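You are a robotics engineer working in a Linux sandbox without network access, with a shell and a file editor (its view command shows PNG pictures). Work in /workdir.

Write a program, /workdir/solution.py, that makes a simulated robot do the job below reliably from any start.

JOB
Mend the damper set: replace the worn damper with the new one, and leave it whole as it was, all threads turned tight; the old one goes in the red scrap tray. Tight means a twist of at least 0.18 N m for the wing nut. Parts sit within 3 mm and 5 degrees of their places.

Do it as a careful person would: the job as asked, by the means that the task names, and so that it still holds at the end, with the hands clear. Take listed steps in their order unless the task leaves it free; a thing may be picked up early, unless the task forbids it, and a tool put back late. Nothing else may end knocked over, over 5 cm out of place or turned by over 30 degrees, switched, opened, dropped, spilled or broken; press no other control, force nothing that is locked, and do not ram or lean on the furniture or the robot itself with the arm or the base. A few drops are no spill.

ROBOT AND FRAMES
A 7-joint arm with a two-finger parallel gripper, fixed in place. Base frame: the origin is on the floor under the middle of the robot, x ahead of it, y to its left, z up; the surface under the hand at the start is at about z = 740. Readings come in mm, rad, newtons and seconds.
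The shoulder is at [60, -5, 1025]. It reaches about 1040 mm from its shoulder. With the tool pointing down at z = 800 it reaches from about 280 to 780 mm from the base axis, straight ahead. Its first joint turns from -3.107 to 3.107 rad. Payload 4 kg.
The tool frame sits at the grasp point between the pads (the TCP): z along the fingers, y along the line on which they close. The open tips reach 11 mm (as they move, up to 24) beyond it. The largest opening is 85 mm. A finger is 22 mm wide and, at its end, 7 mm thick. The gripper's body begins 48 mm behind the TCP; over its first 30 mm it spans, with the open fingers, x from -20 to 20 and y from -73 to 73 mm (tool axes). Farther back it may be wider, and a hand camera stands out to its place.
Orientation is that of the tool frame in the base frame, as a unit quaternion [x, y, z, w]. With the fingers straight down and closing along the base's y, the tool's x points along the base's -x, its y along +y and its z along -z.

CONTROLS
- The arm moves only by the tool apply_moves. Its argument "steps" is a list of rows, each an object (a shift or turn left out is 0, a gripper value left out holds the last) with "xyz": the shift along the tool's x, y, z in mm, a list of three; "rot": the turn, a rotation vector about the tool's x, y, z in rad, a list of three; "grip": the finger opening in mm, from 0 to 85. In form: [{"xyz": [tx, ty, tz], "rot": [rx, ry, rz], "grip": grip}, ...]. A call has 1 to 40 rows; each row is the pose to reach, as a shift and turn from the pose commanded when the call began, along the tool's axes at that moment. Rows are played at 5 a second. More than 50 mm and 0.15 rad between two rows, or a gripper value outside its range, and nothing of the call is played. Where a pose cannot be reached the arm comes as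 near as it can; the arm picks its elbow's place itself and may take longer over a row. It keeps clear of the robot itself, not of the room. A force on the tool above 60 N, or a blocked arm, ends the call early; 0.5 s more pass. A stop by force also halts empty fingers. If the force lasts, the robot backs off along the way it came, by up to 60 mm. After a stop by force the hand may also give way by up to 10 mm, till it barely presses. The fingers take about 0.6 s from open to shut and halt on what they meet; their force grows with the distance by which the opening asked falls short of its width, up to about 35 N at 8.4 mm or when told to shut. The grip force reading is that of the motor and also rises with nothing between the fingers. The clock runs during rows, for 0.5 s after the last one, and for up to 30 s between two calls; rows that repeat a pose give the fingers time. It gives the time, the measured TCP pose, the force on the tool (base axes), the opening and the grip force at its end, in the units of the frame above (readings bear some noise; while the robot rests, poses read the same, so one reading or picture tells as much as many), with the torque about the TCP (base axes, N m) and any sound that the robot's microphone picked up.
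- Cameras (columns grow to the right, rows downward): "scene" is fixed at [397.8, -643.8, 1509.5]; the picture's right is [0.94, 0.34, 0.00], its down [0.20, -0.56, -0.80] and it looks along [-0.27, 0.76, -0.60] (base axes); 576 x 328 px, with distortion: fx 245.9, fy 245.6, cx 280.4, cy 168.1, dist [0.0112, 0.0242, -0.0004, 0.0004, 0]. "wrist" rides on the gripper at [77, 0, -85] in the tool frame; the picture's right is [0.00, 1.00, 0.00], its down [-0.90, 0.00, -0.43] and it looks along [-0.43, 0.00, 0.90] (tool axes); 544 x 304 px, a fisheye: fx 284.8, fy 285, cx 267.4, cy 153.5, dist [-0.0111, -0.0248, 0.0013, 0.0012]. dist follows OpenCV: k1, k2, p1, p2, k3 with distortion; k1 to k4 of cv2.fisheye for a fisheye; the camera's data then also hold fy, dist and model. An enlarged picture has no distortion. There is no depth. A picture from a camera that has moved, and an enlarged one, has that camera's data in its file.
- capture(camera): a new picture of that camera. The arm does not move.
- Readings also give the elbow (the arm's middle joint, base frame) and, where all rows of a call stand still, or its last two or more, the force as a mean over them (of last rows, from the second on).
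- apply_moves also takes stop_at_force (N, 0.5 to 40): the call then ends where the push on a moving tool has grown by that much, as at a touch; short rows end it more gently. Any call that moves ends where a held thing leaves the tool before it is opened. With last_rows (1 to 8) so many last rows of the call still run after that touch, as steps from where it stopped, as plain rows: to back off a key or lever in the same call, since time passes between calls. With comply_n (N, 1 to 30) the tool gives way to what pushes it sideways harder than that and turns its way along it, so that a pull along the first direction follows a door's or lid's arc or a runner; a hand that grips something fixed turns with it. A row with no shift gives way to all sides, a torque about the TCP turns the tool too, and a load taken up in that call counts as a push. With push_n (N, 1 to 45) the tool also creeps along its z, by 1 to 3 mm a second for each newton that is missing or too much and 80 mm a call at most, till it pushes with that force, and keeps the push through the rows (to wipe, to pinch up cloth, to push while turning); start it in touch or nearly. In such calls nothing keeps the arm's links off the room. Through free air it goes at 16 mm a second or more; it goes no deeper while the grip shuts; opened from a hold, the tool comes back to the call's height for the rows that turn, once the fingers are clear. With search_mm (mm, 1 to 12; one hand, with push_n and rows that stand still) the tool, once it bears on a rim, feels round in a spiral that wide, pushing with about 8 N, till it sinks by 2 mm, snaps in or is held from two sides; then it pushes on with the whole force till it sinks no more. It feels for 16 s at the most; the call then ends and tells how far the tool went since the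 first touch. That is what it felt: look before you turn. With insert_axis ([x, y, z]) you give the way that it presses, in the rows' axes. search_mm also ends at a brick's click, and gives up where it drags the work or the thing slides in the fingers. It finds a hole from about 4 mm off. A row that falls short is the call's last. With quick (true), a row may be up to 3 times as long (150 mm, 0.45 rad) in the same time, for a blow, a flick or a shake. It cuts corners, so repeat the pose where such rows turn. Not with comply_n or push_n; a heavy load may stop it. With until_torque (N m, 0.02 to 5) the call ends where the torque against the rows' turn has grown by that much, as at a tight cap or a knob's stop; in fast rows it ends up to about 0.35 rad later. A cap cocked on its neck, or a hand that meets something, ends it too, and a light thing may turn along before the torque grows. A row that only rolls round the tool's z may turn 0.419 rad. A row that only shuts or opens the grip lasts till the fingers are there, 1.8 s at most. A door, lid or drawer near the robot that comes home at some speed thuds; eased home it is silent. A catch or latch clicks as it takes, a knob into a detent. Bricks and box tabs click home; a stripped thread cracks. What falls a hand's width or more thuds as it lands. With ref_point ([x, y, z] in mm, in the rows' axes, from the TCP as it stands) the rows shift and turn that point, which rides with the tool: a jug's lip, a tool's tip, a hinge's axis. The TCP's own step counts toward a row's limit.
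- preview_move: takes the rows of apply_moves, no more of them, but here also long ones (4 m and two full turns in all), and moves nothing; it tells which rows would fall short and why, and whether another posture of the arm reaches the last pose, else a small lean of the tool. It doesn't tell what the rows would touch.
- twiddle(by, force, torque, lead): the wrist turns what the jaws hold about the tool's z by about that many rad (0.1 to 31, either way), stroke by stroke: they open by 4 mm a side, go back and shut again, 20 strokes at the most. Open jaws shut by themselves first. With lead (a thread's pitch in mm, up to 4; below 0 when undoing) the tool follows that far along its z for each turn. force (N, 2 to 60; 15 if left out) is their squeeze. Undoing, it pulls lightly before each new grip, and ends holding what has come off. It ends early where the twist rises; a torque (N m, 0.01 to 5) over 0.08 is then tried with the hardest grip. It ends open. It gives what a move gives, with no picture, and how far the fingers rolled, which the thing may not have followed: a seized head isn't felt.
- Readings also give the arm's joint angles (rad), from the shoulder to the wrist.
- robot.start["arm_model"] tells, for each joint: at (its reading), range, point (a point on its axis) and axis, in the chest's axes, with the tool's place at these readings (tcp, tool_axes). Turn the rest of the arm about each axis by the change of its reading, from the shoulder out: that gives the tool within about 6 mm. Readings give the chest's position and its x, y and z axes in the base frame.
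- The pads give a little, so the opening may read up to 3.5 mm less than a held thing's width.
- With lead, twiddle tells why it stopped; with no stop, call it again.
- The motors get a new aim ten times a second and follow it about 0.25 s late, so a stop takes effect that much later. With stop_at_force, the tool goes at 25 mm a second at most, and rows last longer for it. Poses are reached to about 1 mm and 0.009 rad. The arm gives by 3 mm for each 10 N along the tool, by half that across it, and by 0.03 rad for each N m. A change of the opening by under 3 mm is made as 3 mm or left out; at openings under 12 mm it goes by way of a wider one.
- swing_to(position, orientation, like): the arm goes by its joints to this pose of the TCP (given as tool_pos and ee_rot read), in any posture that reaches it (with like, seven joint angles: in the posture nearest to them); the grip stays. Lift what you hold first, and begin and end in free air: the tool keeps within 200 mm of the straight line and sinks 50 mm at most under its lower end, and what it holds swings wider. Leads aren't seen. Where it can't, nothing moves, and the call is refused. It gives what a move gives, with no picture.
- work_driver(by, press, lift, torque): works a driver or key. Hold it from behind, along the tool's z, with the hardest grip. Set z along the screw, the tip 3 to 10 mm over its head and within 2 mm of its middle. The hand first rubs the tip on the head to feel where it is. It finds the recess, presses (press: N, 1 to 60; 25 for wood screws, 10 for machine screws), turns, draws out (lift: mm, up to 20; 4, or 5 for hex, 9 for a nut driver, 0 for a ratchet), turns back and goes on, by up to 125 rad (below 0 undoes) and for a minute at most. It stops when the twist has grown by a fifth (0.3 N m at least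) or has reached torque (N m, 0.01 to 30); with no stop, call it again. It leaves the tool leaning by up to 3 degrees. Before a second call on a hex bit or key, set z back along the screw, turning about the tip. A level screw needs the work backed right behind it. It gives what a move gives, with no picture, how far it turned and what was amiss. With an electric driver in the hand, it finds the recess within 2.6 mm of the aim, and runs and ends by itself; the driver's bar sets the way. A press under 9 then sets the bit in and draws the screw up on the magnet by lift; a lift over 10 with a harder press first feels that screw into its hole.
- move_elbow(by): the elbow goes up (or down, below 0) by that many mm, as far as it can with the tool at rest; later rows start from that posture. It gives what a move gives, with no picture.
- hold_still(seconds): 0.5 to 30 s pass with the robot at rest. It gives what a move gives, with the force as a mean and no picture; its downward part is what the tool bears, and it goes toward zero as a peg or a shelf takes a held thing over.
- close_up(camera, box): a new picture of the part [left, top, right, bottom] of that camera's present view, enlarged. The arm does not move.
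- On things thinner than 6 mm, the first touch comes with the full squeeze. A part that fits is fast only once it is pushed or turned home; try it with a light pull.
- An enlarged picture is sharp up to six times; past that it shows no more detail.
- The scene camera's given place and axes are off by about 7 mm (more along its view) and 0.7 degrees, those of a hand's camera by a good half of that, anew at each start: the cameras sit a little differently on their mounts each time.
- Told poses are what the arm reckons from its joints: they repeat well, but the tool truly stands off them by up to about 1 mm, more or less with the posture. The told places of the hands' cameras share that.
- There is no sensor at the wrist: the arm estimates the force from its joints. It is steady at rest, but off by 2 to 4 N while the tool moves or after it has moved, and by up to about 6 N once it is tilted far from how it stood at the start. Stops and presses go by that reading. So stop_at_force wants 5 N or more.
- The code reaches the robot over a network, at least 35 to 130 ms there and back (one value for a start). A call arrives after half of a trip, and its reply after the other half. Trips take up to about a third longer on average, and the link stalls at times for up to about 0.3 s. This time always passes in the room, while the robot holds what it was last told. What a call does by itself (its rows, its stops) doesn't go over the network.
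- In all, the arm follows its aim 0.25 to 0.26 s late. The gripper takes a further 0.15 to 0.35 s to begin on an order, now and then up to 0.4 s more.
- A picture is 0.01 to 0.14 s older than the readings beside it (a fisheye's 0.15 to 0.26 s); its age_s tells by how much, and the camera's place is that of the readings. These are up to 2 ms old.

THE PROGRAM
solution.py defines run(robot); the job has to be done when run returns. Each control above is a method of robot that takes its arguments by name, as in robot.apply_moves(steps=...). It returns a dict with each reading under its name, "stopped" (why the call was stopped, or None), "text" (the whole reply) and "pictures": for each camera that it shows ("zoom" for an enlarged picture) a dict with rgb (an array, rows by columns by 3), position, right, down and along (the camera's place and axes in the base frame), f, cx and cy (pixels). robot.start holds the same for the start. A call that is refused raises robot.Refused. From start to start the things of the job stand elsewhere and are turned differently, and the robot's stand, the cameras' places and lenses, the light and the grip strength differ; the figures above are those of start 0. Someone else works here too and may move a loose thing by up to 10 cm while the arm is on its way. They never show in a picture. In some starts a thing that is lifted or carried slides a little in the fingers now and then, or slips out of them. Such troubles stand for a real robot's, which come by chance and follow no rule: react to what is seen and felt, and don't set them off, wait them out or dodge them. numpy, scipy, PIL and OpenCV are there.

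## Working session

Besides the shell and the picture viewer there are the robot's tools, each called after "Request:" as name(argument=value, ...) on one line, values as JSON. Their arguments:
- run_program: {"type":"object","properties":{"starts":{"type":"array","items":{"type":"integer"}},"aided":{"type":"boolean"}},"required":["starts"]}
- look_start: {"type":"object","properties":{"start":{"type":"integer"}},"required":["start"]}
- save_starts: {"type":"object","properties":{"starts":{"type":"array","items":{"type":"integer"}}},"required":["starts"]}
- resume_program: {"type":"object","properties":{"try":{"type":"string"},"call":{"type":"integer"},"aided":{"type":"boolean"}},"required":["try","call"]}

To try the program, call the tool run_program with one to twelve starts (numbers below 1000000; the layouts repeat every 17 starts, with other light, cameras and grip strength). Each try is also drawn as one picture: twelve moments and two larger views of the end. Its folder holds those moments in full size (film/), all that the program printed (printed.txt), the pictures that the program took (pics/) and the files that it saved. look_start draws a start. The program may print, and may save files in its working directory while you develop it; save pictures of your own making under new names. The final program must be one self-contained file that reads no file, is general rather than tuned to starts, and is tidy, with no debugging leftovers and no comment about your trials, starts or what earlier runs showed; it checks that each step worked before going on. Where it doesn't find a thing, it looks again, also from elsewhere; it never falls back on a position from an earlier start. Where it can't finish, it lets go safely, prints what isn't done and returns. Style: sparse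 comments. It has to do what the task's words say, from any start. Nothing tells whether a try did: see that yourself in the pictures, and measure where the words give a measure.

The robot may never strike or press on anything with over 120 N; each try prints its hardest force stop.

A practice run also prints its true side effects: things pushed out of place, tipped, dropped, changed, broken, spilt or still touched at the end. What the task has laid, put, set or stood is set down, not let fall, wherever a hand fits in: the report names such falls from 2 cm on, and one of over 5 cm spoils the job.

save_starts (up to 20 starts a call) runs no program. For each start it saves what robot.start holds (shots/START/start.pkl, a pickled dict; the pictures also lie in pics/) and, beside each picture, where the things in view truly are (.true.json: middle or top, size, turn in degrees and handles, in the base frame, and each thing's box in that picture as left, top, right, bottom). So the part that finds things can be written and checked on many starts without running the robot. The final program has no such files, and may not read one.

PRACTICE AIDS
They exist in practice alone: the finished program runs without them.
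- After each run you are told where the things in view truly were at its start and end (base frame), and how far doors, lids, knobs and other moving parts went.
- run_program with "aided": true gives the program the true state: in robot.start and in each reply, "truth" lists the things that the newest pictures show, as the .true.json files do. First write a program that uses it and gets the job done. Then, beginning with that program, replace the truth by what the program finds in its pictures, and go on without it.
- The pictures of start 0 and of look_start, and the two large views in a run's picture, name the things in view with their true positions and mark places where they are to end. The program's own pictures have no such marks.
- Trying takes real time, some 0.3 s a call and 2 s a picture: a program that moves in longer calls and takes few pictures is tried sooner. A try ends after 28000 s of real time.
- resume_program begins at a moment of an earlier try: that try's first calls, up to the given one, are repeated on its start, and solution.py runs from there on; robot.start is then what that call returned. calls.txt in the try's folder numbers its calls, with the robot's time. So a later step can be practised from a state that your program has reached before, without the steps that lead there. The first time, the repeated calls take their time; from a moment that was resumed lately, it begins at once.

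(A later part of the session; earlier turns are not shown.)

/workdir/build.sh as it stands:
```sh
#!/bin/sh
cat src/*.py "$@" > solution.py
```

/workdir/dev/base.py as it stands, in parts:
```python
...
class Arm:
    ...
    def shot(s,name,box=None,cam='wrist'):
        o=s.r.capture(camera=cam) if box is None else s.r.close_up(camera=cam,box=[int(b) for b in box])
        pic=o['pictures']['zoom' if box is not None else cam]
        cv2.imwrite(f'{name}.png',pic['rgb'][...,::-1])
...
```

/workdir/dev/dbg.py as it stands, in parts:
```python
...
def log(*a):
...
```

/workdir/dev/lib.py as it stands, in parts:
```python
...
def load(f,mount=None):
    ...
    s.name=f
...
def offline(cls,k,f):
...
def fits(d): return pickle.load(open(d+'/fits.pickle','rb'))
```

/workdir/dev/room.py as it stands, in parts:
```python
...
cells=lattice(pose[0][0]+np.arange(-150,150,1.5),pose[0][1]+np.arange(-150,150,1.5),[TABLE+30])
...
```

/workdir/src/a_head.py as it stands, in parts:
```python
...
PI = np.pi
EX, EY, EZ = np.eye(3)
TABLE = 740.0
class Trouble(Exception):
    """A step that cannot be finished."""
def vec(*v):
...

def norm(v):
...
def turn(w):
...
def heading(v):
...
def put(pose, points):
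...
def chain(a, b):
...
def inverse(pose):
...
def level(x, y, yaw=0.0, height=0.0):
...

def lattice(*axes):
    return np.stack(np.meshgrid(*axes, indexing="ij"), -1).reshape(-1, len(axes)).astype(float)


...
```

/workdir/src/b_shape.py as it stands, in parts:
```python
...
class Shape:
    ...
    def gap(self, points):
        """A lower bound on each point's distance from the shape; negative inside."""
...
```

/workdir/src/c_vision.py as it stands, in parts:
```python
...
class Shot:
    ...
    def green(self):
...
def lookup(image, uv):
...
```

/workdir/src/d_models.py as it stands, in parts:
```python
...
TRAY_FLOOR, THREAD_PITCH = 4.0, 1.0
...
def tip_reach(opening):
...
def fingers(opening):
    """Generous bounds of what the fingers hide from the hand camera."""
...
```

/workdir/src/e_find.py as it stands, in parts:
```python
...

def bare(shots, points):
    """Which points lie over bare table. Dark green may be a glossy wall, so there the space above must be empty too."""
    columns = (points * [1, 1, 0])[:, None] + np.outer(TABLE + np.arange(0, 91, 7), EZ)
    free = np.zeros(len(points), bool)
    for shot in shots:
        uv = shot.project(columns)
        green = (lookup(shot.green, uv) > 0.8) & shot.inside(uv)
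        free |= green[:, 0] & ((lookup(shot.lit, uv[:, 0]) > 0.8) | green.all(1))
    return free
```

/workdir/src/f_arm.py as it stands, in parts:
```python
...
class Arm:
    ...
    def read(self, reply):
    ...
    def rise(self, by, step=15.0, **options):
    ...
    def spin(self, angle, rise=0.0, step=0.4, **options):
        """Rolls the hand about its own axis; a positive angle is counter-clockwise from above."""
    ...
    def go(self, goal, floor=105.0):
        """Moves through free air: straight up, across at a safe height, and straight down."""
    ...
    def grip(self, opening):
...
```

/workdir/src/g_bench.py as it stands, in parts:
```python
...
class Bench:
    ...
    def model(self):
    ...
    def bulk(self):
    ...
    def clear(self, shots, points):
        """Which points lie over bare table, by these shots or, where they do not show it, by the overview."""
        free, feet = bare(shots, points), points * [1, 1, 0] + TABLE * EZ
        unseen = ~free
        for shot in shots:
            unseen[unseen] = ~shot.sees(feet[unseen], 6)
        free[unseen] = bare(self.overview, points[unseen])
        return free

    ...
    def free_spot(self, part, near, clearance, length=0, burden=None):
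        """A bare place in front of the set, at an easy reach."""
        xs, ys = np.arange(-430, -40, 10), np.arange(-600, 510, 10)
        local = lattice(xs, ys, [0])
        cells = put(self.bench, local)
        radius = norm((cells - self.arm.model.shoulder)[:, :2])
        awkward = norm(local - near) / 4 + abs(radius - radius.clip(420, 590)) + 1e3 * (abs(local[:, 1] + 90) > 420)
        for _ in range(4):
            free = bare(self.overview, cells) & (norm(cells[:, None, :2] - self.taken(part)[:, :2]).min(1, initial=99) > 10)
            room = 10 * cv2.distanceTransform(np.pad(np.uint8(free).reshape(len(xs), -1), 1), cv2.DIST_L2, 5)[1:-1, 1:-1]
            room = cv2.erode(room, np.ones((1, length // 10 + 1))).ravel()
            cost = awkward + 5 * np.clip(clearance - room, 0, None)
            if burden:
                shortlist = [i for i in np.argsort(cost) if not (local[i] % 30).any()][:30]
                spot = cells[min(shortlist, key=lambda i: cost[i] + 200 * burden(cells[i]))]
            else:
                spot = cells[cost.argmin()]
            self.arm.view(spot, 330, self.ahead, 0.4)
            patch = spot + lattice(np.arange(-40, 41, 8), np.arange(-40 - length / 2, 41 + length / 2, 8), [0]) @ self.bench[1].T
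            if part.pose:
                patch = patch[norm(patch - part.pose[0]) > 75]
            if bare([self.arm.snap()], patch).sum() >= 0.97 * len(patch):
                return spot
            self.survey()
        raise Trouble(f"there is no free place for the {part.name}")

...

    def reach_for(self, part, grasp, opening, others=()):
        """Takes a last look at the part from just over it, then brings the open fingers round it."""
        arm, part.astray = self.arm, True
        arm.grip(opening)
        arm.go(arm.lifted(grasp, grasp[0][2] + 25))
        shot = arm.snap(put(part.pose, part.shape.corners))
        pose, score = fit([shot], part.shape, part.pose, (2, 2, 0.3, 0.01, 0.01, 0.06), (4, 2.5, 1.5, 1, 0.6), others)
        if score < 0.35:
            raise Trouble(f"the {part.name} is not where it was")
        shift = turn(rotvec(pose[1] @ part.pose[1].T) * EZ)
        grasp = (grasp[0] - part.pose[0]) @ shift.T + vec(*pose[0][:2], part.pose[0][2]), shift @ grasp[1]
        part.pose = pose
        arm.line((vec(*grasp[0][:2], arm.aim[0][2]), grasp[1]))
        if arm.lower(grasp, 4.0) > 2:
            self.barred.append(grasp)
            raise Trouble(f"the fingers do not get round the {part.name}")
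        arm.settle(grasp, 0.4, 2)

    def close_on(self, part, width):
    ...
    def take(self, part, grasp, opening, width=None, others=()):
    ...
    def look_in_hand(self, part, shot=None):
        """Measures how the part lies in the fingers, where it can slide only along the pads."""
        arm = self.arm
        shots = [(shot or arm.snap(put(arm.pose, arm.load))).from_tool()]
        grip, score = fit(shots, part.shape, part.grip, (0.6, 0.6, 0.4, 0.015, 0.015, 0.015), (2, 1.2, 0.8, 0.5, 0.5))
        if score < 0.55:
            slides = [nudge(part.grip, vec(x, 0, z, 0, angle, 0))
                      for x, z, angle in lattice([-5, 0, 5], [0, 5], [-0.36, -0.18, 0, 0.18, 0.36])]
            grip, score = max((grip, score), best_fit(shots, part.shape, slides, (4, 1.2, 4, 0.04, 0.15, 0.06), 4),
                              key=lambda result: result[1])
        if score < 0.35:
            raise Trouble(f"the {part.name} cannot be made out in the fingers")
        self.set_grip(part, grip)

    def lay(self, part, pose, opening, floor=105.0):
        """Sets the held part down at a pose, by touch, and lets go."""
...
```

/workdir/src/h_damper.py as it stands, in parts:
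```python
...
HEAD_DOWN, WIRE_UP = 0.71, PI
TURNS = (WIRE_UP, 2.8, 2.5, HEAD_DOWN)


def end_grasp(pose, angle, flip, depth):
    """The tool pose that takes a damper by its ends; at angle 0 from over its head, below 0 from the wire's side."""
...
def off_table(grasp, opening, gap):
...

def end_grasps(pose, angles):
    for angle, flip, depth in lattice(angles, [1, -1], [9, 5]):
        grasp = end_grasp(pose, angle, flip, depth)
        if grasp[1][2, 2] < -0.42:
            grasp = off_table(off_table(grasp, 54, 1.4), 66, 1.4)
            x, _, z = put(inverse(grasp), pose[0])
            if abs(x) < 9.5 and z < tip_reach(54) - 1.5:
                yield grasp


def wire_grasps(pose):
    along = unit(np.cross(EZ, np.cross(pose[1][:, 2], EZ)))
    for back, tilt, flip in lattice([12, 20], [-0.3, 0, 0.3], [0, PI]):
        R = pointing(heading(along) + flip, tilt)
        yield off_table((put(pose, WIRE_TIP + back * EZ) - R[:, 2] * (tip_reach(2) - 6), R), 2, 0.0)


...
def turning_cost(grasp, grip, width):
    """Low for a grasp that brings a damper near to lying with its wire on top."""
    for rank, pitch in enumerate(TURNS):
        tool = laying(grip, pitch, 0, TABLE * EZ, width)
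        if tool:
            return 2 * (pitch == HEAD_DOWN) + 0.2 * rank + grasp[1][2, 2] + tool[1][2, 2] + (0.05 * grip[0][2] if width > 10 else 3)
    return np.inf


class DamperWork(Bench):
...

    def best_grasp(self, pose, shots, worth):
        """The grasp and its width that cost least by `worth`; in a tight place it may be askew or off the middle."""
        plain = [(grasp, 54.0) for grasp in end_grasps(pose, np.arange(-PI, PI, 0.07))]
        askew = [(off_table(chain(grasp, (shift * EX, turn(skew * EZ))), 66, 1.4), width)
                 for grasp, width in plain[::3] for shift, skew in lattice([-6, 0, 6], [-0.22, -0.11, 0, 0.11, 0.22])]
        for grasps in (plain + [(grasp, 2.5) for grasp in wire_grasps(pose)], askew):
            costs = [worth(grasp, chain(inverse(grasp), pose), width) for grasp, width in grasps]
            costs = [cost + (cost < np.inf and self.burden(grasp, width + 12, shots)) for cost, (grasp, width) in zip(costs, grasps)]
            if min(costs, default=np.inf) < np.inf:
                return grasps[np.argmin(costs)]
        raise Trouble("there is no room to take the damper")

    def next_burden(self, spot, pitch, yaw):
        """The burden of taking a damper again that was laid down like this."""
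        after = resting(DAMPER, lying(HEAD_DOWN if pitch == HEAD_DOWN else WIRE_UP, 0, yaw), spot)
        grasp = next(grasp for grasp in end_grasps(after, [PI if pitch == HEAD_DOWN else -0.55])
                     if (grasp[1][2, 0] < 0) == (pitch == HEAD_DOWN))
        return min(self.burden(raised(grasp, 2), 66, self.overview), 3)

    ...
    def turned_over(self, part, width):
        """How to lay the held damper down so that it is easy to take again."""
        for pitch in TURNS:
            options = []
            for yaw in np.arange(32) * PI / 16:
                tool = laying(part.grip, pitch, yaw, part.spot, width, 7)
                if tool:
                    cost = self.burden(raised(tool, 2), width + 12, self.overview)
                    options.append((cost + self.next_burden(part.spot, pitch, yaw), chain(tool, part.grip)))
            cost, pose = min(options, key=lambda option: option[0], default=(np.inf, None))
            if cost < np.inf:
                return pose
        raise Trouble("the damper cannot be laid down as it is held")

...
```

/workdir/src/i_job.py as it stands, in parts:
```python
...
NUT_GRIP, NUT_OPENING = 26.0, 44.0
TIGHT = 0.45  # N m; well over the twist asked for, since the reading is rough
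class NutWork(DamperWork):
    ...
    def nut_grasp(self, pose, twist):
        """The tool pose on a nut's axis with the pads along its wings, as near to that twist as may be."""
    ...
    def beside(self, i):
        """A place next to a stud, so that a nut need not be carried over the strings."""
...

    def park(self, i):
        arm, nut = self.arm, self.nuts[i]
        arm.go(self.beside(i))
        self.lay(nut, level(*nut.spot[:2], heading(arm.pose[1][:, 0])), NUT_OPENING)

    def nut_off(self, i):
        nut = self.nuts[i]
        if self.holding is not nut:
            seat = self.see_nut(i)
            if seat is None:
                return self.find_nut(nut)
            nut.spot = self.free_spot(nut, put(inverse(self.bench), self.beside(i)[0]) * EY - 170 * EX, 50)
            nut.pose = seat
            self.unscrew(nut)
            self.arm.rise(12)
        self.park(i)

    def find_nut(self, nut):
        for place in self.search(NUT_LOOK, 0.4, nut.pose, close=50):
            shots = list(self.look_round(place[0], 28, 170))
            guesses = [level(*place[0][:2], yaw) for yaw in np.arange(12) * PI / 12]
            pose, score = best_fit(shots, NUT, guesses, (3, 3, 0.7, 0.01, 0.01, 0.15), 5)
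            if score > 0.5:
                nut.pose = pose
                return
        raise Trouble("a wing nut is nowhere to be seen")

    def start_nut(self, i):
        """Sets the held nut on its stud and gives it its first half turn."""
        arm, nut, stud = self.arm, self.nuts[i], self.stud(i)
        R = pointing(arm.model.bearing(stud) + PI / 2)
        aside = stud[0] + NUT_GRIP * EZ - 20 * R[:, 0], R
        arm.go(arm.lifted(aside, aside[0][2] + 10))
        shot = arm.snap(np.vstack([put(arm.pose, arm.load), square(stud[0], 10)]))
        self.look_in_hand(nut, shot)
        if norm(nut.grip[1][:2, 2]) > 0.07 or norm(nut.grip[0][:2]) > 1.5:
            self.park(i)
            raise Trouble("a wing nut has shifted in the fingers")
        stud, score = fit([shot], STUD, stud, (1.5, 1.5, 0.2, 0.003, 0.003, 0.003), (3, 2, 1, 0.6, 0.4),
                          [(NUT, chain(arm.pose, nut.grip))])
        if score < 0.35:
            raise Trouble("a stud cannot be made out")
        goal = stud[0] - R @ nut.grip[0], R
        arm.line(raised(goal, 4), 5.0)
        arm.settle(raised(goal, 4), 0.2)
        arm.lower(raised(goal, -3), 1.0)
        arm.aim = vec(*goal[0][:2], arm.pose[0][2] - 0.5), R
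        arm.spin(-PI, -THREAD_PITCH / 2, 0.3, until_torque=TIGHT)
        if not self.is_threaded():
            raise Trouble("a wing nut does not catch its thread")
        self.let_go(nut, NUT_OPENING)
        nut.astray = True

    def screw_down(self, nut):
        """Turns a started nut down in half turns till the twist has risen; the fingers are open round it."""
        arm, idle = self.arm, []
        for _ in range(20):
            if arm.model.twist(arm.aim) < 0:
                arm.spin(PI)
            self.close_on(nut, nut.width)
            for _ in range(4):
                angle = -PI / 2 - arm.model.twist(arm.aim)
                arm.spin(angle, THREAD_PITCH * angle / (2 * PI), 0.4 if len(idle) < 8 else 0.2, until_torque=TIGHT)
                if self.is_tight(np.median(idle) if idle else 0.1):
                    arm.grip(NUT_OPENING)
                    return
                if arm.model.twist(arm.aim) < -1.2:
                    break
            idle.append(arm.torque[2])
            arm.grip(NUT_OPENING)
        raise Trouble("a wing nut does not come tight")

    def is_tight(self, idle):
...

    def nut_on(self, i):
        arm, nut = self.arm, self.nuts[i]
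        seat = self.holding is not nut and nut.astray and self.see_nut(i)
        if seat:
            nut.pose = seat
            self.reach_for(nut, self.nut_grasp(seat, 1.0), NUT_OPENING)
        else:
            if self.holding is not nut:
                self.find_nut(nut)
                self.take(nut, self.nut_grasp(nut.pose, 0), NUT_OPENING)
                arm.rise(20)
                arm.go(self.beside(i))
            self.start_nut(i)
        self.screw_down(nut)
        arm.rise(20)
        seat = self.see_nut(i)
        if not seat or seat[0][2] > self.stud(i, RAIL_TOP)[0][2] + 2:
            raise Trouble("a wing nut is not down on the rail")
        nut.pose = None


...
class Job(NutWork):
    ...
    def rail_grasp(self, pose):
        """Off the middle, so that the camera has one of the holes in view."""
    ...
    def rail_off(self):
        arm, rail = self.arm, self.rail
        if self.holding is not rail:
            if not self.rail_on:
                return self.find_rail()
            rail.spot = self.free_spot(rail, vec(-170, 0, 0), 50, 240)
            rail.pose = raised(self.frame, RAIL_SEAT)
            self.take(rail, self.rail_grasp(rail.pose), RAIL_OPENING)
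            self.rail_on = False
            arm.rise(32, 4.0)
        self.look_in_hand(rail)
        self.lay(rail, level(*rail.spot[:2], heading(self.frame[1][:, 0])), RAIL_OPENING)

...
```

View /workdir/pics/a.png

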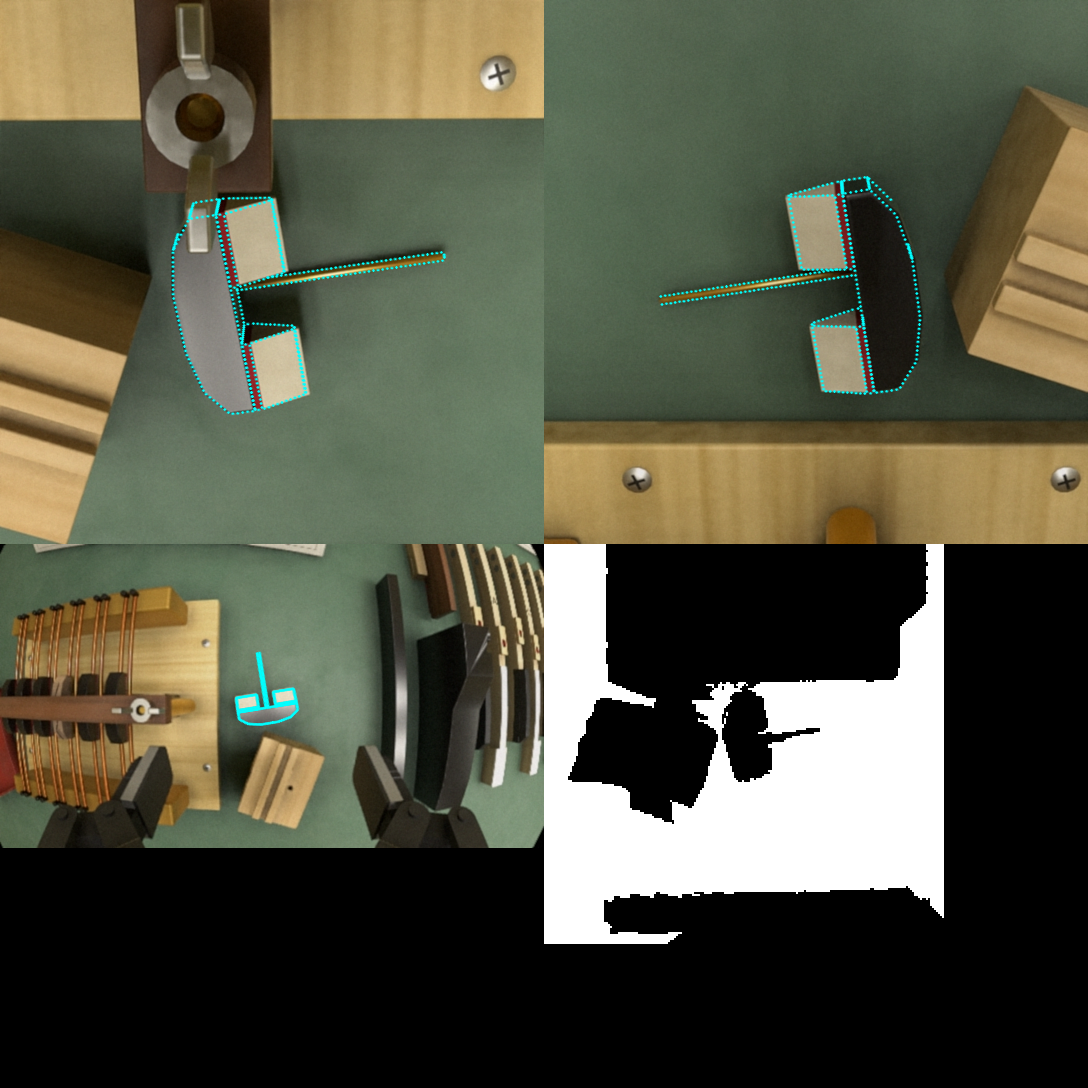

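```bash
cd /workdir && cat > dev/ed.py <<'EOF'
def sub(f,a,b,n=1):
    f='/workdir/src/'+f
    s=open(f).read(); assert s.count(a)>=1,(f,a); open(f,'w').write(s.replace(a,b,n))
def between(f,a,b,new):
    f='/workdir/src/'+f
    s=open(f).read(); i=s.index(a); k=s.index(b,i) if b else len(s); open(f,'w').write(s[:i]+new+s[k:])
EOF
python3 - <<'EOF'
exec(open('/workdir/dev/ed.py').read())
f='h_damper.py'
between(f,'def end_grasps','def wire_grasps','''def end_grasps(pose, angles, askew=((0, 0, 0),)):
    """Grasps by the ends; each row of askew is a shift along the pads, a lean and a turn about the fingers."""
    ends = put(pose, np.outer([27, -27], EX))
    for angle, flip, depth in lattice(angles, [1, -1], [9, 5] if len(askew) == 1 else [9]):
        plain = end_grasp(pose, angle, flip, depth)
        for shift, lean, skew in askew if plain[1][2, 2] < -0.42 else ():
            R = turn(plain[1] @ vec(lean, 0, skew))
            grasp = pose[0] + R @ (plain[0] - pose[0] + shift * plain[1][:, 0]), R @ plain[1]
            grasp = off_table(off_table(grasp, 54, 1.4), 66, 1.4)
            x, _, z = put(inverse(grasp), ends).T
            if abs(x.mean()) < 9.5 and z.max() < tip_reach(54) - 1.5:
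                yield grasp


''')
between(f,'    def best_grasp','    def next_burden','''    def best_grasp(self, pose, shots, worth):
        """The grasp and its width that cost least by `worth`; in a tight place it may be askew or by the wire."""
        for grasps, width in ((end_grasps(pose, np.arange(-PI, PI, 0.07)), 54.0),
                              (end_grasps(pose, np.arange(-PI, PI, 0.1), ASKEW), 54.0), (wire_grasps(pose), 2.5)):
            options = [(worth(grasp, chain(inverse(grasp), pose), width), grasp) for grasp in grasps]
            cost, grasp = cheapest((cost + self.burden(grasp, width + 12, shots), grasp) for cost, grasp in options if cost < np.inf)
            if cost < np.inf:
                return grasp, width
        raise Trouble("there is no room to take the damper")

''')
sub(f,'''            return 2 * (pitch == HEAD_DOWN) + 0.2 * rank + grasp[1][2, 2] + tool[1][2, 2] + (0.05 * grip[0][2] if width > 10 else 3)
''','''            askew = norm(grip[1][[0, 2], 0]) + 0.02 * abs(grip[0][0])
            return 2 * (pitch == HEAD_DOWN) + 0.2 * rank + grasp[1][2, 2] + tool[1][2, 2] + 0.05 * grip[0][2] + 2 * askew
''')
sub(f,'''TURNS = (WIRE_UP, 2.8, 2.5, HEAD_DOWN)
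''','''TURNS = (WIRE_UP, 2.8, 2.5, HEAD_DOWN)
ASKEW = lattice([-6, 0, 6], [-0.14, 0, 0.14], [-0.22, -0.11, 0, 0.11, 0.22])
''')
sub(f,'cost, pose = min(options, key=lambda option: option[0], default=(np.inf, None))','cost, pose = cheapest(options)')
sub('a_head.py','def lattice(','''def cheapest(options):
    return min(options, key=lambda option: option[0], default=(np.inf, None))


def lattice(''')

f='e_find.py'
sub(f,'def bare(shots, points):','def bare(shots, points, shaded=False):')
sub(f,'(lookup(shot.lit, uv[:, 0]) > 0.8) | green.all(1))','(lookup(shot.lit, uv[:, 0]) > 0.8) | green.all(1) | shaded)')
f='g_bench.py'
sub(f,'''        free, feet = bare(shots, points), points * [1, 1, 0] + TABLE * EZ
''','''        feet = points * [1, 1, 0] + TABLE * EZ
        free = bare(shots, points, self.bulk[0].gap(put(inverse(self.frame), feet)) < 28)
''')
sub(f,'(4, 1.2, 4, 0.04, 0.15, 0.06), 4)','(4, 1.2, 4, 0.07, 0.15, 0.07), 4)')
sub(f,'200 * burden(cells[i])','200 * min(burden(cells[i]), 9)')
sub(f,'''    def reach_for(self''','''    def easiest(self, part, grasps, opening, shots):
        burden, grasp = cheapest((self.burden(grasp, opening, shots), grasp) for grasp in grasps)
        if burden == np.inf:
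            raise Trouble(f"there is no room to take the {part.name}")
        return grasp

    def reach_for(self''')

f='i_job.py'
sub(f,'cost, pose = min(options, key=lambda option: option[0], default=(np.inf, None))','cost, pose = cheapest(options)')
between(f,'    def park(self','    def nut_off','''    def parking(self, spot):
        """The pose in which a nut is stood at a spot."""
        return level(*spot[:2], heading(spot - self.arm.model.shoulder) + PI / 2)

    def park(self, i):
        self.arm.go(self.beside(i))
        self.lay(self.nuts[i], self.parking(self.nuts[i].spot), NUT_OPENING)

''')
sub(f,'''            nut.spot = self.free_spot(nut, put(inverse(self.bench), self.beside(i)[0]) * EY - 170 * EX, 50)
''','''            nut.spot = self.free_spot(nut, put(inverse(self.bench), self.beside(i)[0]) * EY - 190 * EX, 50, burden=lambda spot:
                                      self.burden(self.nut_grasp(self.parking(spot), PI / 2), 85, self.overview))
''')
sub(f,'''                nut.pose = pose
                return
''','''                nut.pose = pose
                return shots
''')
sub(f,'''                self.find_nut(nut)
                self.take(nut, self.nut_grasp(nut.pose, 0), NUT_OPENING)
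''','''                shots = self.find_nut(nut)
                grasps = [self.nut_grasp(nut.pose, twist) for twist in (PI / 2, -PI / 2)]
                self.take(nut, self.easiest(nut, grasps, NUT_OPENING, shots), NUT_OPENING)
''')
between(f,'    def screw_down','    def nut_on','''    def screw_down(self, nut):
        """Turns a started nut down in half turns till it is tight; the fingers are open round it."""
        arm = self.arm
        for _ in range(20):
            if arm.model.twist(arm.aim) < -0.8:
                arm.spin(PI)
            self.close_on(nut, nut.width)
            angle = -PI / 2 - arm.model.twist(arm.aim)
            arm.spin(angle, THREAD_PITCH * angle / (2 * PI), 0.3, until_torque=TIGHT)
            seated = arm.stopped
            if seated:
                arm.spin(-0.16, step=0.08)
            twist = arm.torque[2]
            arm.grip(NUT_OPENING)
            if seated and twist - arm.torque[2] > TIGHT:
                return
        raise Trouble("a wing nut does not come tight")

''')
sub(f,'''        nut.astray = True

    def screw''','''        nut.astray = True
        arm.rise(1.5)

    def screw''')
sub(f,'''vec(-170, 0, 0), 50, 240)''','''vec(-190, 0, 0), 50, 240, lambda spot:
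                                       self.burden(self.rail_grasp(level(*spot[:2], self.ahead)), 85, self.overview))''')
EOF
sed -i "s/^_wrap(Job,'is_tight'.*/_wrap(Arm,'grip',lambda r,arm,*a,**k:caller(2).startswith('screw_down') and log('  opened',arm.torque[2]))/" dev/dbg.py
cat > dev/t1.py <<'EOF'
exec(open('/workdir/dev/lib.py').read())
for r in sys.argv[1:]:
    d='/workdir/runs/'+r; k=int(r.split('start')[1])
    j=offline(Job,k%17,glob.glob(d+'/state_prepare*')[0])
    F=[f for f in fits(d) if f[1].startswith('best:measure')][0]
    pose=F[4][0]; a=F[3][0][0]
    S=[load(glob.glob(f'{d}/{n:03d}_*.pkl')[0]) for n in (a,a+1,a+2)]
    for rail in (True,False):
        j.rail_on=rail; t=time.time()
        try:
            g,w=j.best_grasp(pose,S,turning_cost); grip=chain(inverse(g),pose)
            print(r,rail,w,grip[0],grip[1][:,0],g[1][:,2],j.burden(g,w+12,S),time.time()-t)
        except Trouble as e: print(r,rail,e,time.time()-t)
EOF
python3 dev/t1.py 026_start1 026_start2 026_start0
```

```text
026_start1 True 54.0 [-6.  -0.  10.8] [-0.22  0.98  0.  ] [ 0.05 -0.22 -0.97] 1.4062062620859954 0.6118893623352051
026_start1 False 54.0 [-6.   0.  10.8] [-0.22  0.98 -0.  ] [ 0.03 -0.12 -0.99] 1.1 0.6164536476135254
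026_start2 True there is no room to take the damper 1.7511076927185059
026_start2 False there is no room to take the damper 1.7851498126983643
026_start0 True 54.0 [ 0.33  1.   17.38] [-0. -1. -0.] [-0.18  0.33 -0.93] 0.36666666666666664 0.12552094459533691
026_start0 False 54.0 [ 0.33  1.   17.38] [-0. -1. -0.] [-0.18  0.33 -0.93] 0.36666666666666664 0.06030726432800293
```

```bash
cd /workdir && sed -i 's/\[9, 5\] if len(askew) == 1 else \[9\])/[9, 5])/' src/h_damper.py && python3 dev/t1.py 026_start1 026_start2 && ./build.sh dev/dbg.py && cat > dev/sum.sh <<'EOF'
#!/bin/sh
# usage: sum.sh NNN : troubles and tightening per run
for d in /workdir/runs/$1_start*; do echo "== $(basename $d) $(tail -1 $d/log.txt | cut -c1-40)"; grep 'TROUBLE\|SOUND\|left the' $d/log.txt | sed 's/; the commanded.*//; s/stopped in //' | cut -c1-150 | head -${2:-8};  grep -A1 'spin -0.16' $d/log.txt | grep -o 'T \[[^]]*\]\|opened.*' | awk '{printf "%s ",$NF}'; grep 'TRUE slot new' $d/log.txt | tail -1 | cut -d' ' -f8-; done
EOF
chmod +x dev/sum.sh
```

```text
026_start1 True 54.0 [ 0.   0.  14.8] [-0.11  0.99  0.  ] [ 0.05 -0.22 -0.97] 1.4322666593225075 0.8149237632751465
026_start1 False 54.0 [-6.   0.  14.8] [-0.22  0.98 -0.  ] [ 0.03 -0.12 -0.99] 0.8666666666666667 0.8678288459777832
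026_start2 True 54.0 [ 6.   0.  14.8] [-0.22  0.98  0.  ] [ 0.05  0.3  -0.95] 1.4333333333333333 2.4643359184265137
026_start2 False 54.0 [ 0.   0.  14.8] [ 0.11 -0.99  0.  ] [-0.02 -0.09 -1.  ] 0.43333333333333335 2.3908140659332275
```

Request:
run_program(starts=[1,3,4,5,6,7,8,9], aided=true)

```text
start 1: the program ran to its end; ended at 1291 s after 809 calls; force stops 0; side effects: none; picture: runs/027_start1/film.png
truly, at the start (base frame, mm): damper middle [331.0, -580.0, 802.0], turned 180.0 degrees; damper middle [302.0, -580.0, 802.0], turned 180.0 degrees; damper middle [273.0, -580.0, 802.0], turned 180.0 degrees; new damper middle [81.0, -598.0, 751.0], turned -81.0 degrees; damper middle [215.0, -580.0, 802.0], turned 180.0 degrees; damper middle [186.0, -580.0, 802.0], turned 180.0 degrees; damper rail middle [260.0, -580.0, 848.0], turned -180.0 degrees; wing nut middle [368.0, -580.0, 865.0], turned -180.0 degrees; wing nut middle [152.0, -580.0, 865.0], turned -180.0 degrees; worn damper middle [244.0, -580.0, 802.0], turned 180.0 degrees; red scrap tray top [500.0, -514.0, 744.0], turned 23.0 degrees; damper stand middle [66.0, -513.0, 766.0], turned 161.0 degrees; bass key block middle [-107.0, -562.0, 784.0], turned -180.0 degrees; key slip middle [-49.0, -590.0, 757.0], turned -90.0 degrees
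truly, at the end (base frame, mm): damper middle [331.0, -580.0, 802.0], turned 180.0 degrees; damper middle [302.0, -580.0, 802.0], turned 180.0 degrees; damper middle [273.0, -580.0, 802.0], turned 180.0 degrees; new damper middle [244.0, -580.0, 802.0], turned -180.0 degrees; damper middle [215.0, -580.0, 802.0], turned 180.0 degrees; damper middle [186.0, -580.0, 802.0], turned 180.0 degrees; damper rail middle [260.0, -580.0, 848.0], turned 180.0 degrees; wing nut middle [368.0, -580.0, 865.0], turned 166.0 degrees; wing nut middle [152.0, -580.0, 865.0], turned -65.0 degrees; worn damper middle [499.0, -513.0, 755.0], turned -136.0 degrees; red scrap tray top [500.0, -514.0, 744.0], turned 23.0 degrees; scrap tray middle [500.0, -514.0, 752.0], turned -157.0 degrees; leaflet middle [207.0, -870.0, 873.0], turned 170.0 degrees; damper stand middle [66.0, -513.0, 766.0], turned 161.0 degrees
The damper set is mended.

start 3: the program ran to its end; ended at 1273 s after 820 calls; force stops 0; side effects: none; picture: runs/027_start3/film.png
truly, at the start (base frame, mm): damper middle [680.0, 232.0, 802.0], turned -90.0 degrees; damper middle [680.0, 203.0, 802.0], turned -90.0 degrees; damper middle [680.0, 174.0, 802.0], turned -90.0 degrees; new damper middle [565.0, -73.0, 751.0], turned -44.0 degrees; damper middle [680.0, 116.0, 802.0], turned -90.0 degrees; damper middle [680.0, 87.0, 802.0], turned -90.0 degrees; damper rail middle [680.0, 160.0, 848.0], turned -90.0 degrees; wing nut middle [680.0, 268.0, 865.0], turned -90.0 degrees; wing nut middle [680.0, 52.0, 865.0], turned -90.0 degrees; worn damper middle [680.0, 145.0, 802.0], turned -90.0 degrees; red scrap tray top [662.0, 395.0, 744.0], turned 85.0 degrees; bass key block middle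 [662.0, -207.0, 784.0], turned -90.0 degrees; damper stand middle [702.0, -45.0, 766.0], turned -116.0 degrees; key slip middle [690.0, -149.0, 757.0], turned 0.0 degrees
truly, at the end (base frame, mm): damper middle [680.0, 232.0, 802.0], turned -90.0 degrees; damper middle [680.0, 203.0, 802.0], turned -90.0 degrees; damper middle [680.0, 174.0, 802.0], turned -90.0 degrees; new damper middle [680.0, 145.0, 802.0], turned -90.0 degrees; damper middle [680.0, 116.0, 802.0], turned -90.0 degrees; damper middle [680.0, 87.0, 802.0], turned -90.0 degrees; damper rail middle [680.0, 160.0, 848.0], turned -90.0 degrees; wing nut middle [680.0, 268.0, 865.0], turned -139.0 degrees; wing nut middle [680.0, 52.0, 865.0], turned 6.0 degrees; worn damper middle [664.0, 396.0, 755.0], turned -12.0 degrees; red scrap tray top [662.0, 395.0, 744.0], turned 85.0 degrees; scrap tray middle [662.0, 395.0, 752.0], turned -95.0 degrees; leaflet middle [928.0, 232.0, 873.0], turned -97.0 degrees; damper stand middle [702.0, -45.0, 766.0], turned -116.0 degrees
The damper set is mended.

start 4: the program ran to its end; ended at 864 s after 543 calls; force stops 0; side effects: none; picture: runs/027_start4/film.png
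truly, at the start (base frame, mm): damper middle [181.0, -630.0, 802.0], turned -180.0 degrees; damper middle [152.0, -630.0, 802.0], turned -180.0 degrees; damper middle [123.0, -630.0, 802.0], turned -180.0 degrees; new damper middle [-68.0, -717.0, 750.0], turned -49.0 degrees; damper middle [65.0, -630.0, 802.0], turned -180.0 degrees; damper middle [36.0, -630.0, 802.0], turned -180.0 degrees; damper rail middle [110.0, -630.0, 848.0], turned -180.0 degrees; wing nut middle [218.0, -630.0, 865.0], turned -180.0 degrees; wing nut middle [2.0, -630.0, 865.0], turned -180.0 degrees; worn damper middle [94.0, -630.0, 802.0], turned -180.0 degrees; red scrap tray top [358.0, -651.0, 744.0], turned -26.0 degrees; damper stand middle [-132.0, -542.0, 766.0], turned 157.0 degrees
truly, at the end (base frame, mm): damper middle [181.0, -630.0, 802.0], turned 180.0 degrees; damper middle [152.0, -630.0, 802.0], turned -180.0 degrees; damper middle [123.0, -630.0, 802.0], turned -180.0 degrees; new damper middle [-162.0, -396.0, 751.0], turned -4.0 degrees; damper middle [65.0, -630.0, 802.0], turned -180.0 degrees; damper middle [36.0, -630.0, 802.0], turned -180.0 degrees; damper rail middle [270.0, -552.0, 789.0], turned -155.0 degrees; wing nut middle [260.0, -450.0, 749.0], turned 179.0 degrees; worn damper middle [94.0, -630.0, 802.0], turned -180.0 degrees; red scrap tray top [358.0, -651.0, 744.0], turned -26.0 degrees; leaflet middle [51.0, -924.0, 873.0], turned -173.0 degrees; scrap tray middle [358.0, -651.0, 752.0], turned 154.0 degrees; damper stand middle [-132.0, -542.0, 766.0], turned 157.0 degrees; key slip middle [-199.0, -640.0, 757.0], turned -90.0 degrees; name board middle [-260.0, -815.0, 770.0], turned -90.0 degrees; bass key block middle [-257.0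, -612.0, 784.0], turned -180.0 degrees
Stopped, since the rail is nowhere to be seen. Not done: taking off the rail, putting the worn damper in the tray, putting in the new damper, putting back the rail, tightening the first wing nut, tightening the second wing nut.

start 5: the program ran to its end; ended at 1317 s after 814 calls; force stops 0; side effects: none; picture: runs/027_start5/film.png
truly, at the start (base frame, mm): damper middle [630.0, 182.0, 802.0], turned -90.0 degrees; damper middle [630.0, 153.0, 802.0], turned -90.0 degrees; damper middle [630.0, 124.0, 802.0], turned -90.0 degrees; new damper middle [605.0, -85.0, 764.0], turned 16.0 degrees; damper middle [630.0, 66.0, 802.0], turned -90.0 degrees; damper middle [630.0, 37.0, 802.0], turned -90.0 degrees; damper rail middle [630.0, 110.0, 848.0], turned -90.0 degrees; wing nut middle [630.0, 218.0, 865.0], turned -90.0 degrees; wing nut middle [630.0, 2.0, 865.0], turned -90.0 degrees; worn damper middle [630.0, 95.0, 802.0], turned -90.0 degrees; red scrap tray top [525.0, 335.0, 744.0], turned 104.0 degrees; bass key block middle [612.0, -257.0, 784.0], turned -90.0 degrees; key slip middle [640.0, -199.0, 757.0], turned 0.0 degrees
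truly, at the end (base frame, mm): damper middle [630.0, 182.0, 802.0], turned -90.0 degrees; damper middle [630.0, 153.0, 802.0], turned -90.0 degrees; damper middle [630.0, 124.0, 802.0], turned -90.0 degrees; new damper middle [630.0, 95.0, 802.0], turned -90.0 degrees; damper middle [630.0, 66.0, 802.0], turned -90.0 degrees; damper middle [630.0, 37.0, 802.0], turned -90.0 degrees; damper rail middle [630.0, 110.0, 848.0], turned -90.0 degrees; wing nut middle [630.0, 218.0, 865.0], turned 66.0 degrees; wing nut middle [630.0, 2.0, 865.0], turned 37.0 degrees; worn damper middle [526.0, 333.0, 755.0], turned -67.0 degrees; red scrap tray top [525.0, 335.0, 744.0], turned 104.0 degrees; scrap tray middle [525.0, 335.0, 752.0], turned -76.0 degrees; leaflet middle [932.0, 119.0, 873.0], turned -92.0 degrees; damper stand middle [664.0, -117.0, 766.0], turned -57.0 degrees
The damper set is mended.

start 6: the program ran to its end; ended at 1383 s after 822 calls; force stops 0; side effects: none; picture: runs/027_start6/film.png
truly, at the start (base frame, mm): damper middle [381.0, -580.0, 802.0], turned 180.0 degrees; damper middle [352.0, -580.0, 802.0], turned 180.0 degrees; damper middle [323.0, -580.0, 802.0], turned 180.0 degrees; new damper middle [77.0, -585.0, 751.0], turned -65.0 degrees; damper middle [265.0, -580.0, 802.0], turned 180.0 degrees; damper middle [236.0, -580.0, 802.0], turned 180.0 degrees; damper rail middle [310.0, -580.0, 848.0], turned -180.0 degrees; wing nut middle [418.0, -580.0, 865.0], turned -180.0 degrees; wing nut middle [202.0, -580.0, 865.0], turned -180.0 degrees; worn damper middle [294.0, -580.0, 802.0], turned 180.0 degrees; red scrap tray top [581.0, -560.0, 744.0], turned 28.0 degrees; bass key block middle [-57.0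, -562.0, 784.0], turned -180.0 degrees; key slip middle [1.0, -590.0, 757.0], turned -90.0 degrees; damper stand middle [67.0, -667.0, 766.0], turned 156.0 degrees
truly, at the end (base frame, mm): damper middle [381.0, -580.0, 802.0], turned 180.0 degrees; damper middle [352.0, -580.0, 802.0], turned 180.0 degrees; damper middle [323.0, -580.0, 802.0], turned 180.0 degrees; new damper middle [295.0, -580.0, 802.0], turned 180.0 degrees; damper middle [265.0, -580.0, 802.0], turned 180.0 degrees; damper middle [236.0, -580.0, 802.0], turned 180.0 degrees; damper rail middle [310.0, -580.0, 848.0], turned 180.0 degrees; wing nut middle [418.0, -580.0, 865.0], turned 157.0 degrees; wing nut middle [202.0, -580.0, 865.0], turned -64.0 degrees; worn damper middle [583.0, -561.0, 755.0], turned -3.0 degrees; red scrap tray top [582.0, -561.0, 744.0], turned 28.0 degrees; scrap tray middle [582.0, -561.0, 752.0], turned -152.0 degrees; leaflet middle [446.0, -897.0, 873.0], turned -172.0 degrees; damper stand middle [67.0, -667.0, 766.0], turned 156.0 degrees
The damper set is mended.

start 7: the program ran to its end; ended at 968 s after 652 calls; force stops 0; side effects: dm rail is still touched; picture: runs/027_start7/film.png
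truly, at the start (base frame, mm): damper middle [630.0, 381.0, 802.0], turned -90.0 degrees; damper middle [630.0, 352.0, 802.0], turned -90.0 degrees; damper middle [630.0, 323.0, 802.0], turned -90.0 degrees; new damper middle [531.0, 163.0, 751.0], turned 16.0 degrees; damper middle [630.0, 265.0, 802.0], turned -90.0 degrees; damper middle [630.0, 236.0, 802.0], turned -90.0 degrees; damper rail middle [630.0, 310.0, 848.0], turned -90.0 degrees; wing nut middle [630.0, 418.0, 865.0], turned -90.0 degrees; wing nut middle [630.0, 202.0, 865.0], turned -90.0 degrees; worn damper middle [630.0, 294.0, 802.0], turned -90.0 degrees; red scrap tray top [518.0, 552.0, 744.0], turned 70.0 degrees
truly, at the end (base frame, mm): damper middle [630.0, 381.0, 802.0], turned -90.0 degrees; damper middle [630.0, 352.0, 802.0], turned -90.0 degrees; damper middle [630.0, 323.0, 802.0], turned -90.0 degrees; new damper middle [630.0, 294.0, 802.0], turned -90.0 degrees; damper middle [630.0, 265.0, 802.0], turned -90.0 degrees; damper middle [630.0, 237.0, 802.0], turned -90.0 degrees; damper rail middle [609.0, 334.0, 873.0], turned -90.0 degrees; wing nut middle [329.0, 520.0, 749.0], turned 140.0 degrees; wing nut middle [451.0, 189.0, 749.0], turned -64.0 degrees; worn damper middle [522.0, 553.0, 755.0], turned -14.0 degrees; red scrap tray top [518.0, 552.0, 744.0], turned 70.0 degrees; damper stand middle [631.0, 62.0, 766.0], turned -105.0 degrees; leaflet middle [890.0, 370.0, 873.0], turned -99.0 degrees; scrap tray middle [518.0, 552.0, 752.0], turned -110.0 degrees; key slip middle [640.0, 1.0, 757.0], turned 0.0 degrees; bass key block middle [612.0, -57.0, 784.0], turned -90.0 degrees
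Stopped, since the way down is barred. Not done: putting back the rail, tightening the first wing nut, tightening the second wing nut.

start 8: the program ran to its end; ended at 1262 s after 788 calls; force stops 0; side effects: none; picture: runs/027_start8/film.png
truly, at the start (base frame, mm): damper middle [680.0, 232.0, 802.0], turned -90.0 degrees; damper middle [680.0, 203.0, 802.0], turned -90.0 degrees; damper middle [680.0, 174.0, 802.0], turned -90.0 degrees; new damper middle [737.0, -10.0, 751.0], turned 74.0 degrees; damper middle [680.0, 116.0, 802.0], turned -90.0 degrees; damper middle [680.0, 87.0, 802.0], turned -90.0 degrees; damper rail middle [680.0, 160.0, 848.0], turned -90.0 degrees; wing nut middle [680.0, 268.0, 865.0], turned -90.0 degrees; wing nut middle [680.0, 52.0, 865.0], turned -90.0 degrees; worn damper middle [680.0, 145.0, 802.0], turned -90.0 degrees; red scrap tray top [718.0, 430.0, 744.0], turned 87.0 degrees; damper stand middle [639.0, -59.0, 766.0], turned -127.0 degrees
truly, at the end (base frame, mm): damper middle [680.0, 232.0, 802.0], turned -90.0 degrees; damper middle [680.0, 203.0, 802.0], turned -90.0 degrees; damper middle [680.0, 174.0, 802.0], turned -90.0 degrees; new damper middle [680.0, 145.0, 802.0], turned -90.0 degrees; damper middle [680.0, 116.0, 802.0], turned -90.0 degrees; damper middle [680.0, 87.0, 802.0], turned -90.0 degrees; damper rail middle [680.0, 161.0, 848.0], turned -90.0 degrees; wing nut middle [680.0, 268.0, 865.0], turned -114.0 degrees; wing nut middle [680.0, 52.0, 865.0], turned 34.0 degrees; worn damper middle [718.0, 432.0, 755.0], turned -14.0 degrees; red scrap tray top [718.0, 430.0, 744.0], turned 87.0 degrees; scrap tray middle [718.0, 430.0, 752.0], turned -93.0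 degrees; leaflet middle [962.0, 113.0, 873.0], turned -92.0 degrees; damper stand middle [639.0, -59.0, 766.0], turned -127.0 degrees
The damper set is mended.

start 9: the program ran to its end; ended at 1011 s after 645 calls; force stops 0; side effects: none; picture: runs/027_start9/film.png
truly, at the start (base frame, mm): damper middle [580.0, 181.0, 802.0], turned -90.0 degrees; damper middle [580.0, 152.0, 802.0], turned -90.0 degrees; damper middle [580.0, 123.0, 802.0], turned -90.0 degrees; new damper middle [642.0, -96.0, 751.0], turned -109.0 degrees; damper middle [580.0, 65.0, 802.0], turned -90.0 degrees; damper middle [580.0, 36.0, 802.0], turned -90.0 degrees; damper rail middle [580.0, 110.0, 848.0], turned -90.0 degrees; wing nut middle [580.0, 218.0, 865.0], turned -90.0 degrees; wing nut middle [580.0, 2.0, 865.0], turned -90.0 degrees; worn damper middle [580.0, 94.0, 802.0], turned -90.0 degrees; red scrap tray top [461.0, 351.0, 744.0], turned 95.0 degrees; damper stand middle [502.0, -118.0, 766.0], turned -80.0 degrees; scrap tray middle [461.0, 351.0, 752.0], turned -85.0 degrees; key slip middle [590.0, -199.0, 757.0], turned 0.0 degrees
truly, at the end (base frame, mm): damper middle [580.0, 181.0, 802.0], turned -90.0 degrees; damper middle [580.0, 152.0, 802.0], turned -90.0 degrees; damper middle [580.0, 123.0, 802.0], turned -90.0 degrees; new damper middle [284.0, -414.0, 751.0], turned -137.0 degrees; damper middle [580.0, 65.0, 802.0], turned -90.0 degrees; damper middle [580.0, 36.0, 802.0], turned -90.0 degrees; damper rail middle [513.0, 118.0, 822.0], turned -91.0 degrees; wing nut middle [313.0, 379.0, 749.0], turned 121.0 degrees; wing nut middle [398.0, -222.0, 749.0], turned -147.0 degrees; worn damper middle [580.0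, 94.0, 802.0], turned -90.0 degrees; red scrap tray top [461.0, 351.0, 744.0], turned 95.0 degrees; leaflet middle [869.0, 85.0, 873.0], turned -93.0 degrees; damper stand middle [502.0, -118.0, 766.0], turned -80.0 degrees; key slip middle [590.0, -199.0, 757.0], turned 0.0 degrees; scrap tray middle [461.0, 351.0, 752.0], turned -85.0 degrees; name board middle [765.0, -260.0, 770.0], turned 0.0 degrees
Stopped, since the rail is nowhere to be seen. Not done: taking off the rail, putting the worn damper in the tray, putting in the new damper, putting back the rail, tightening the first wing nut, tightening the second wing nut.
```

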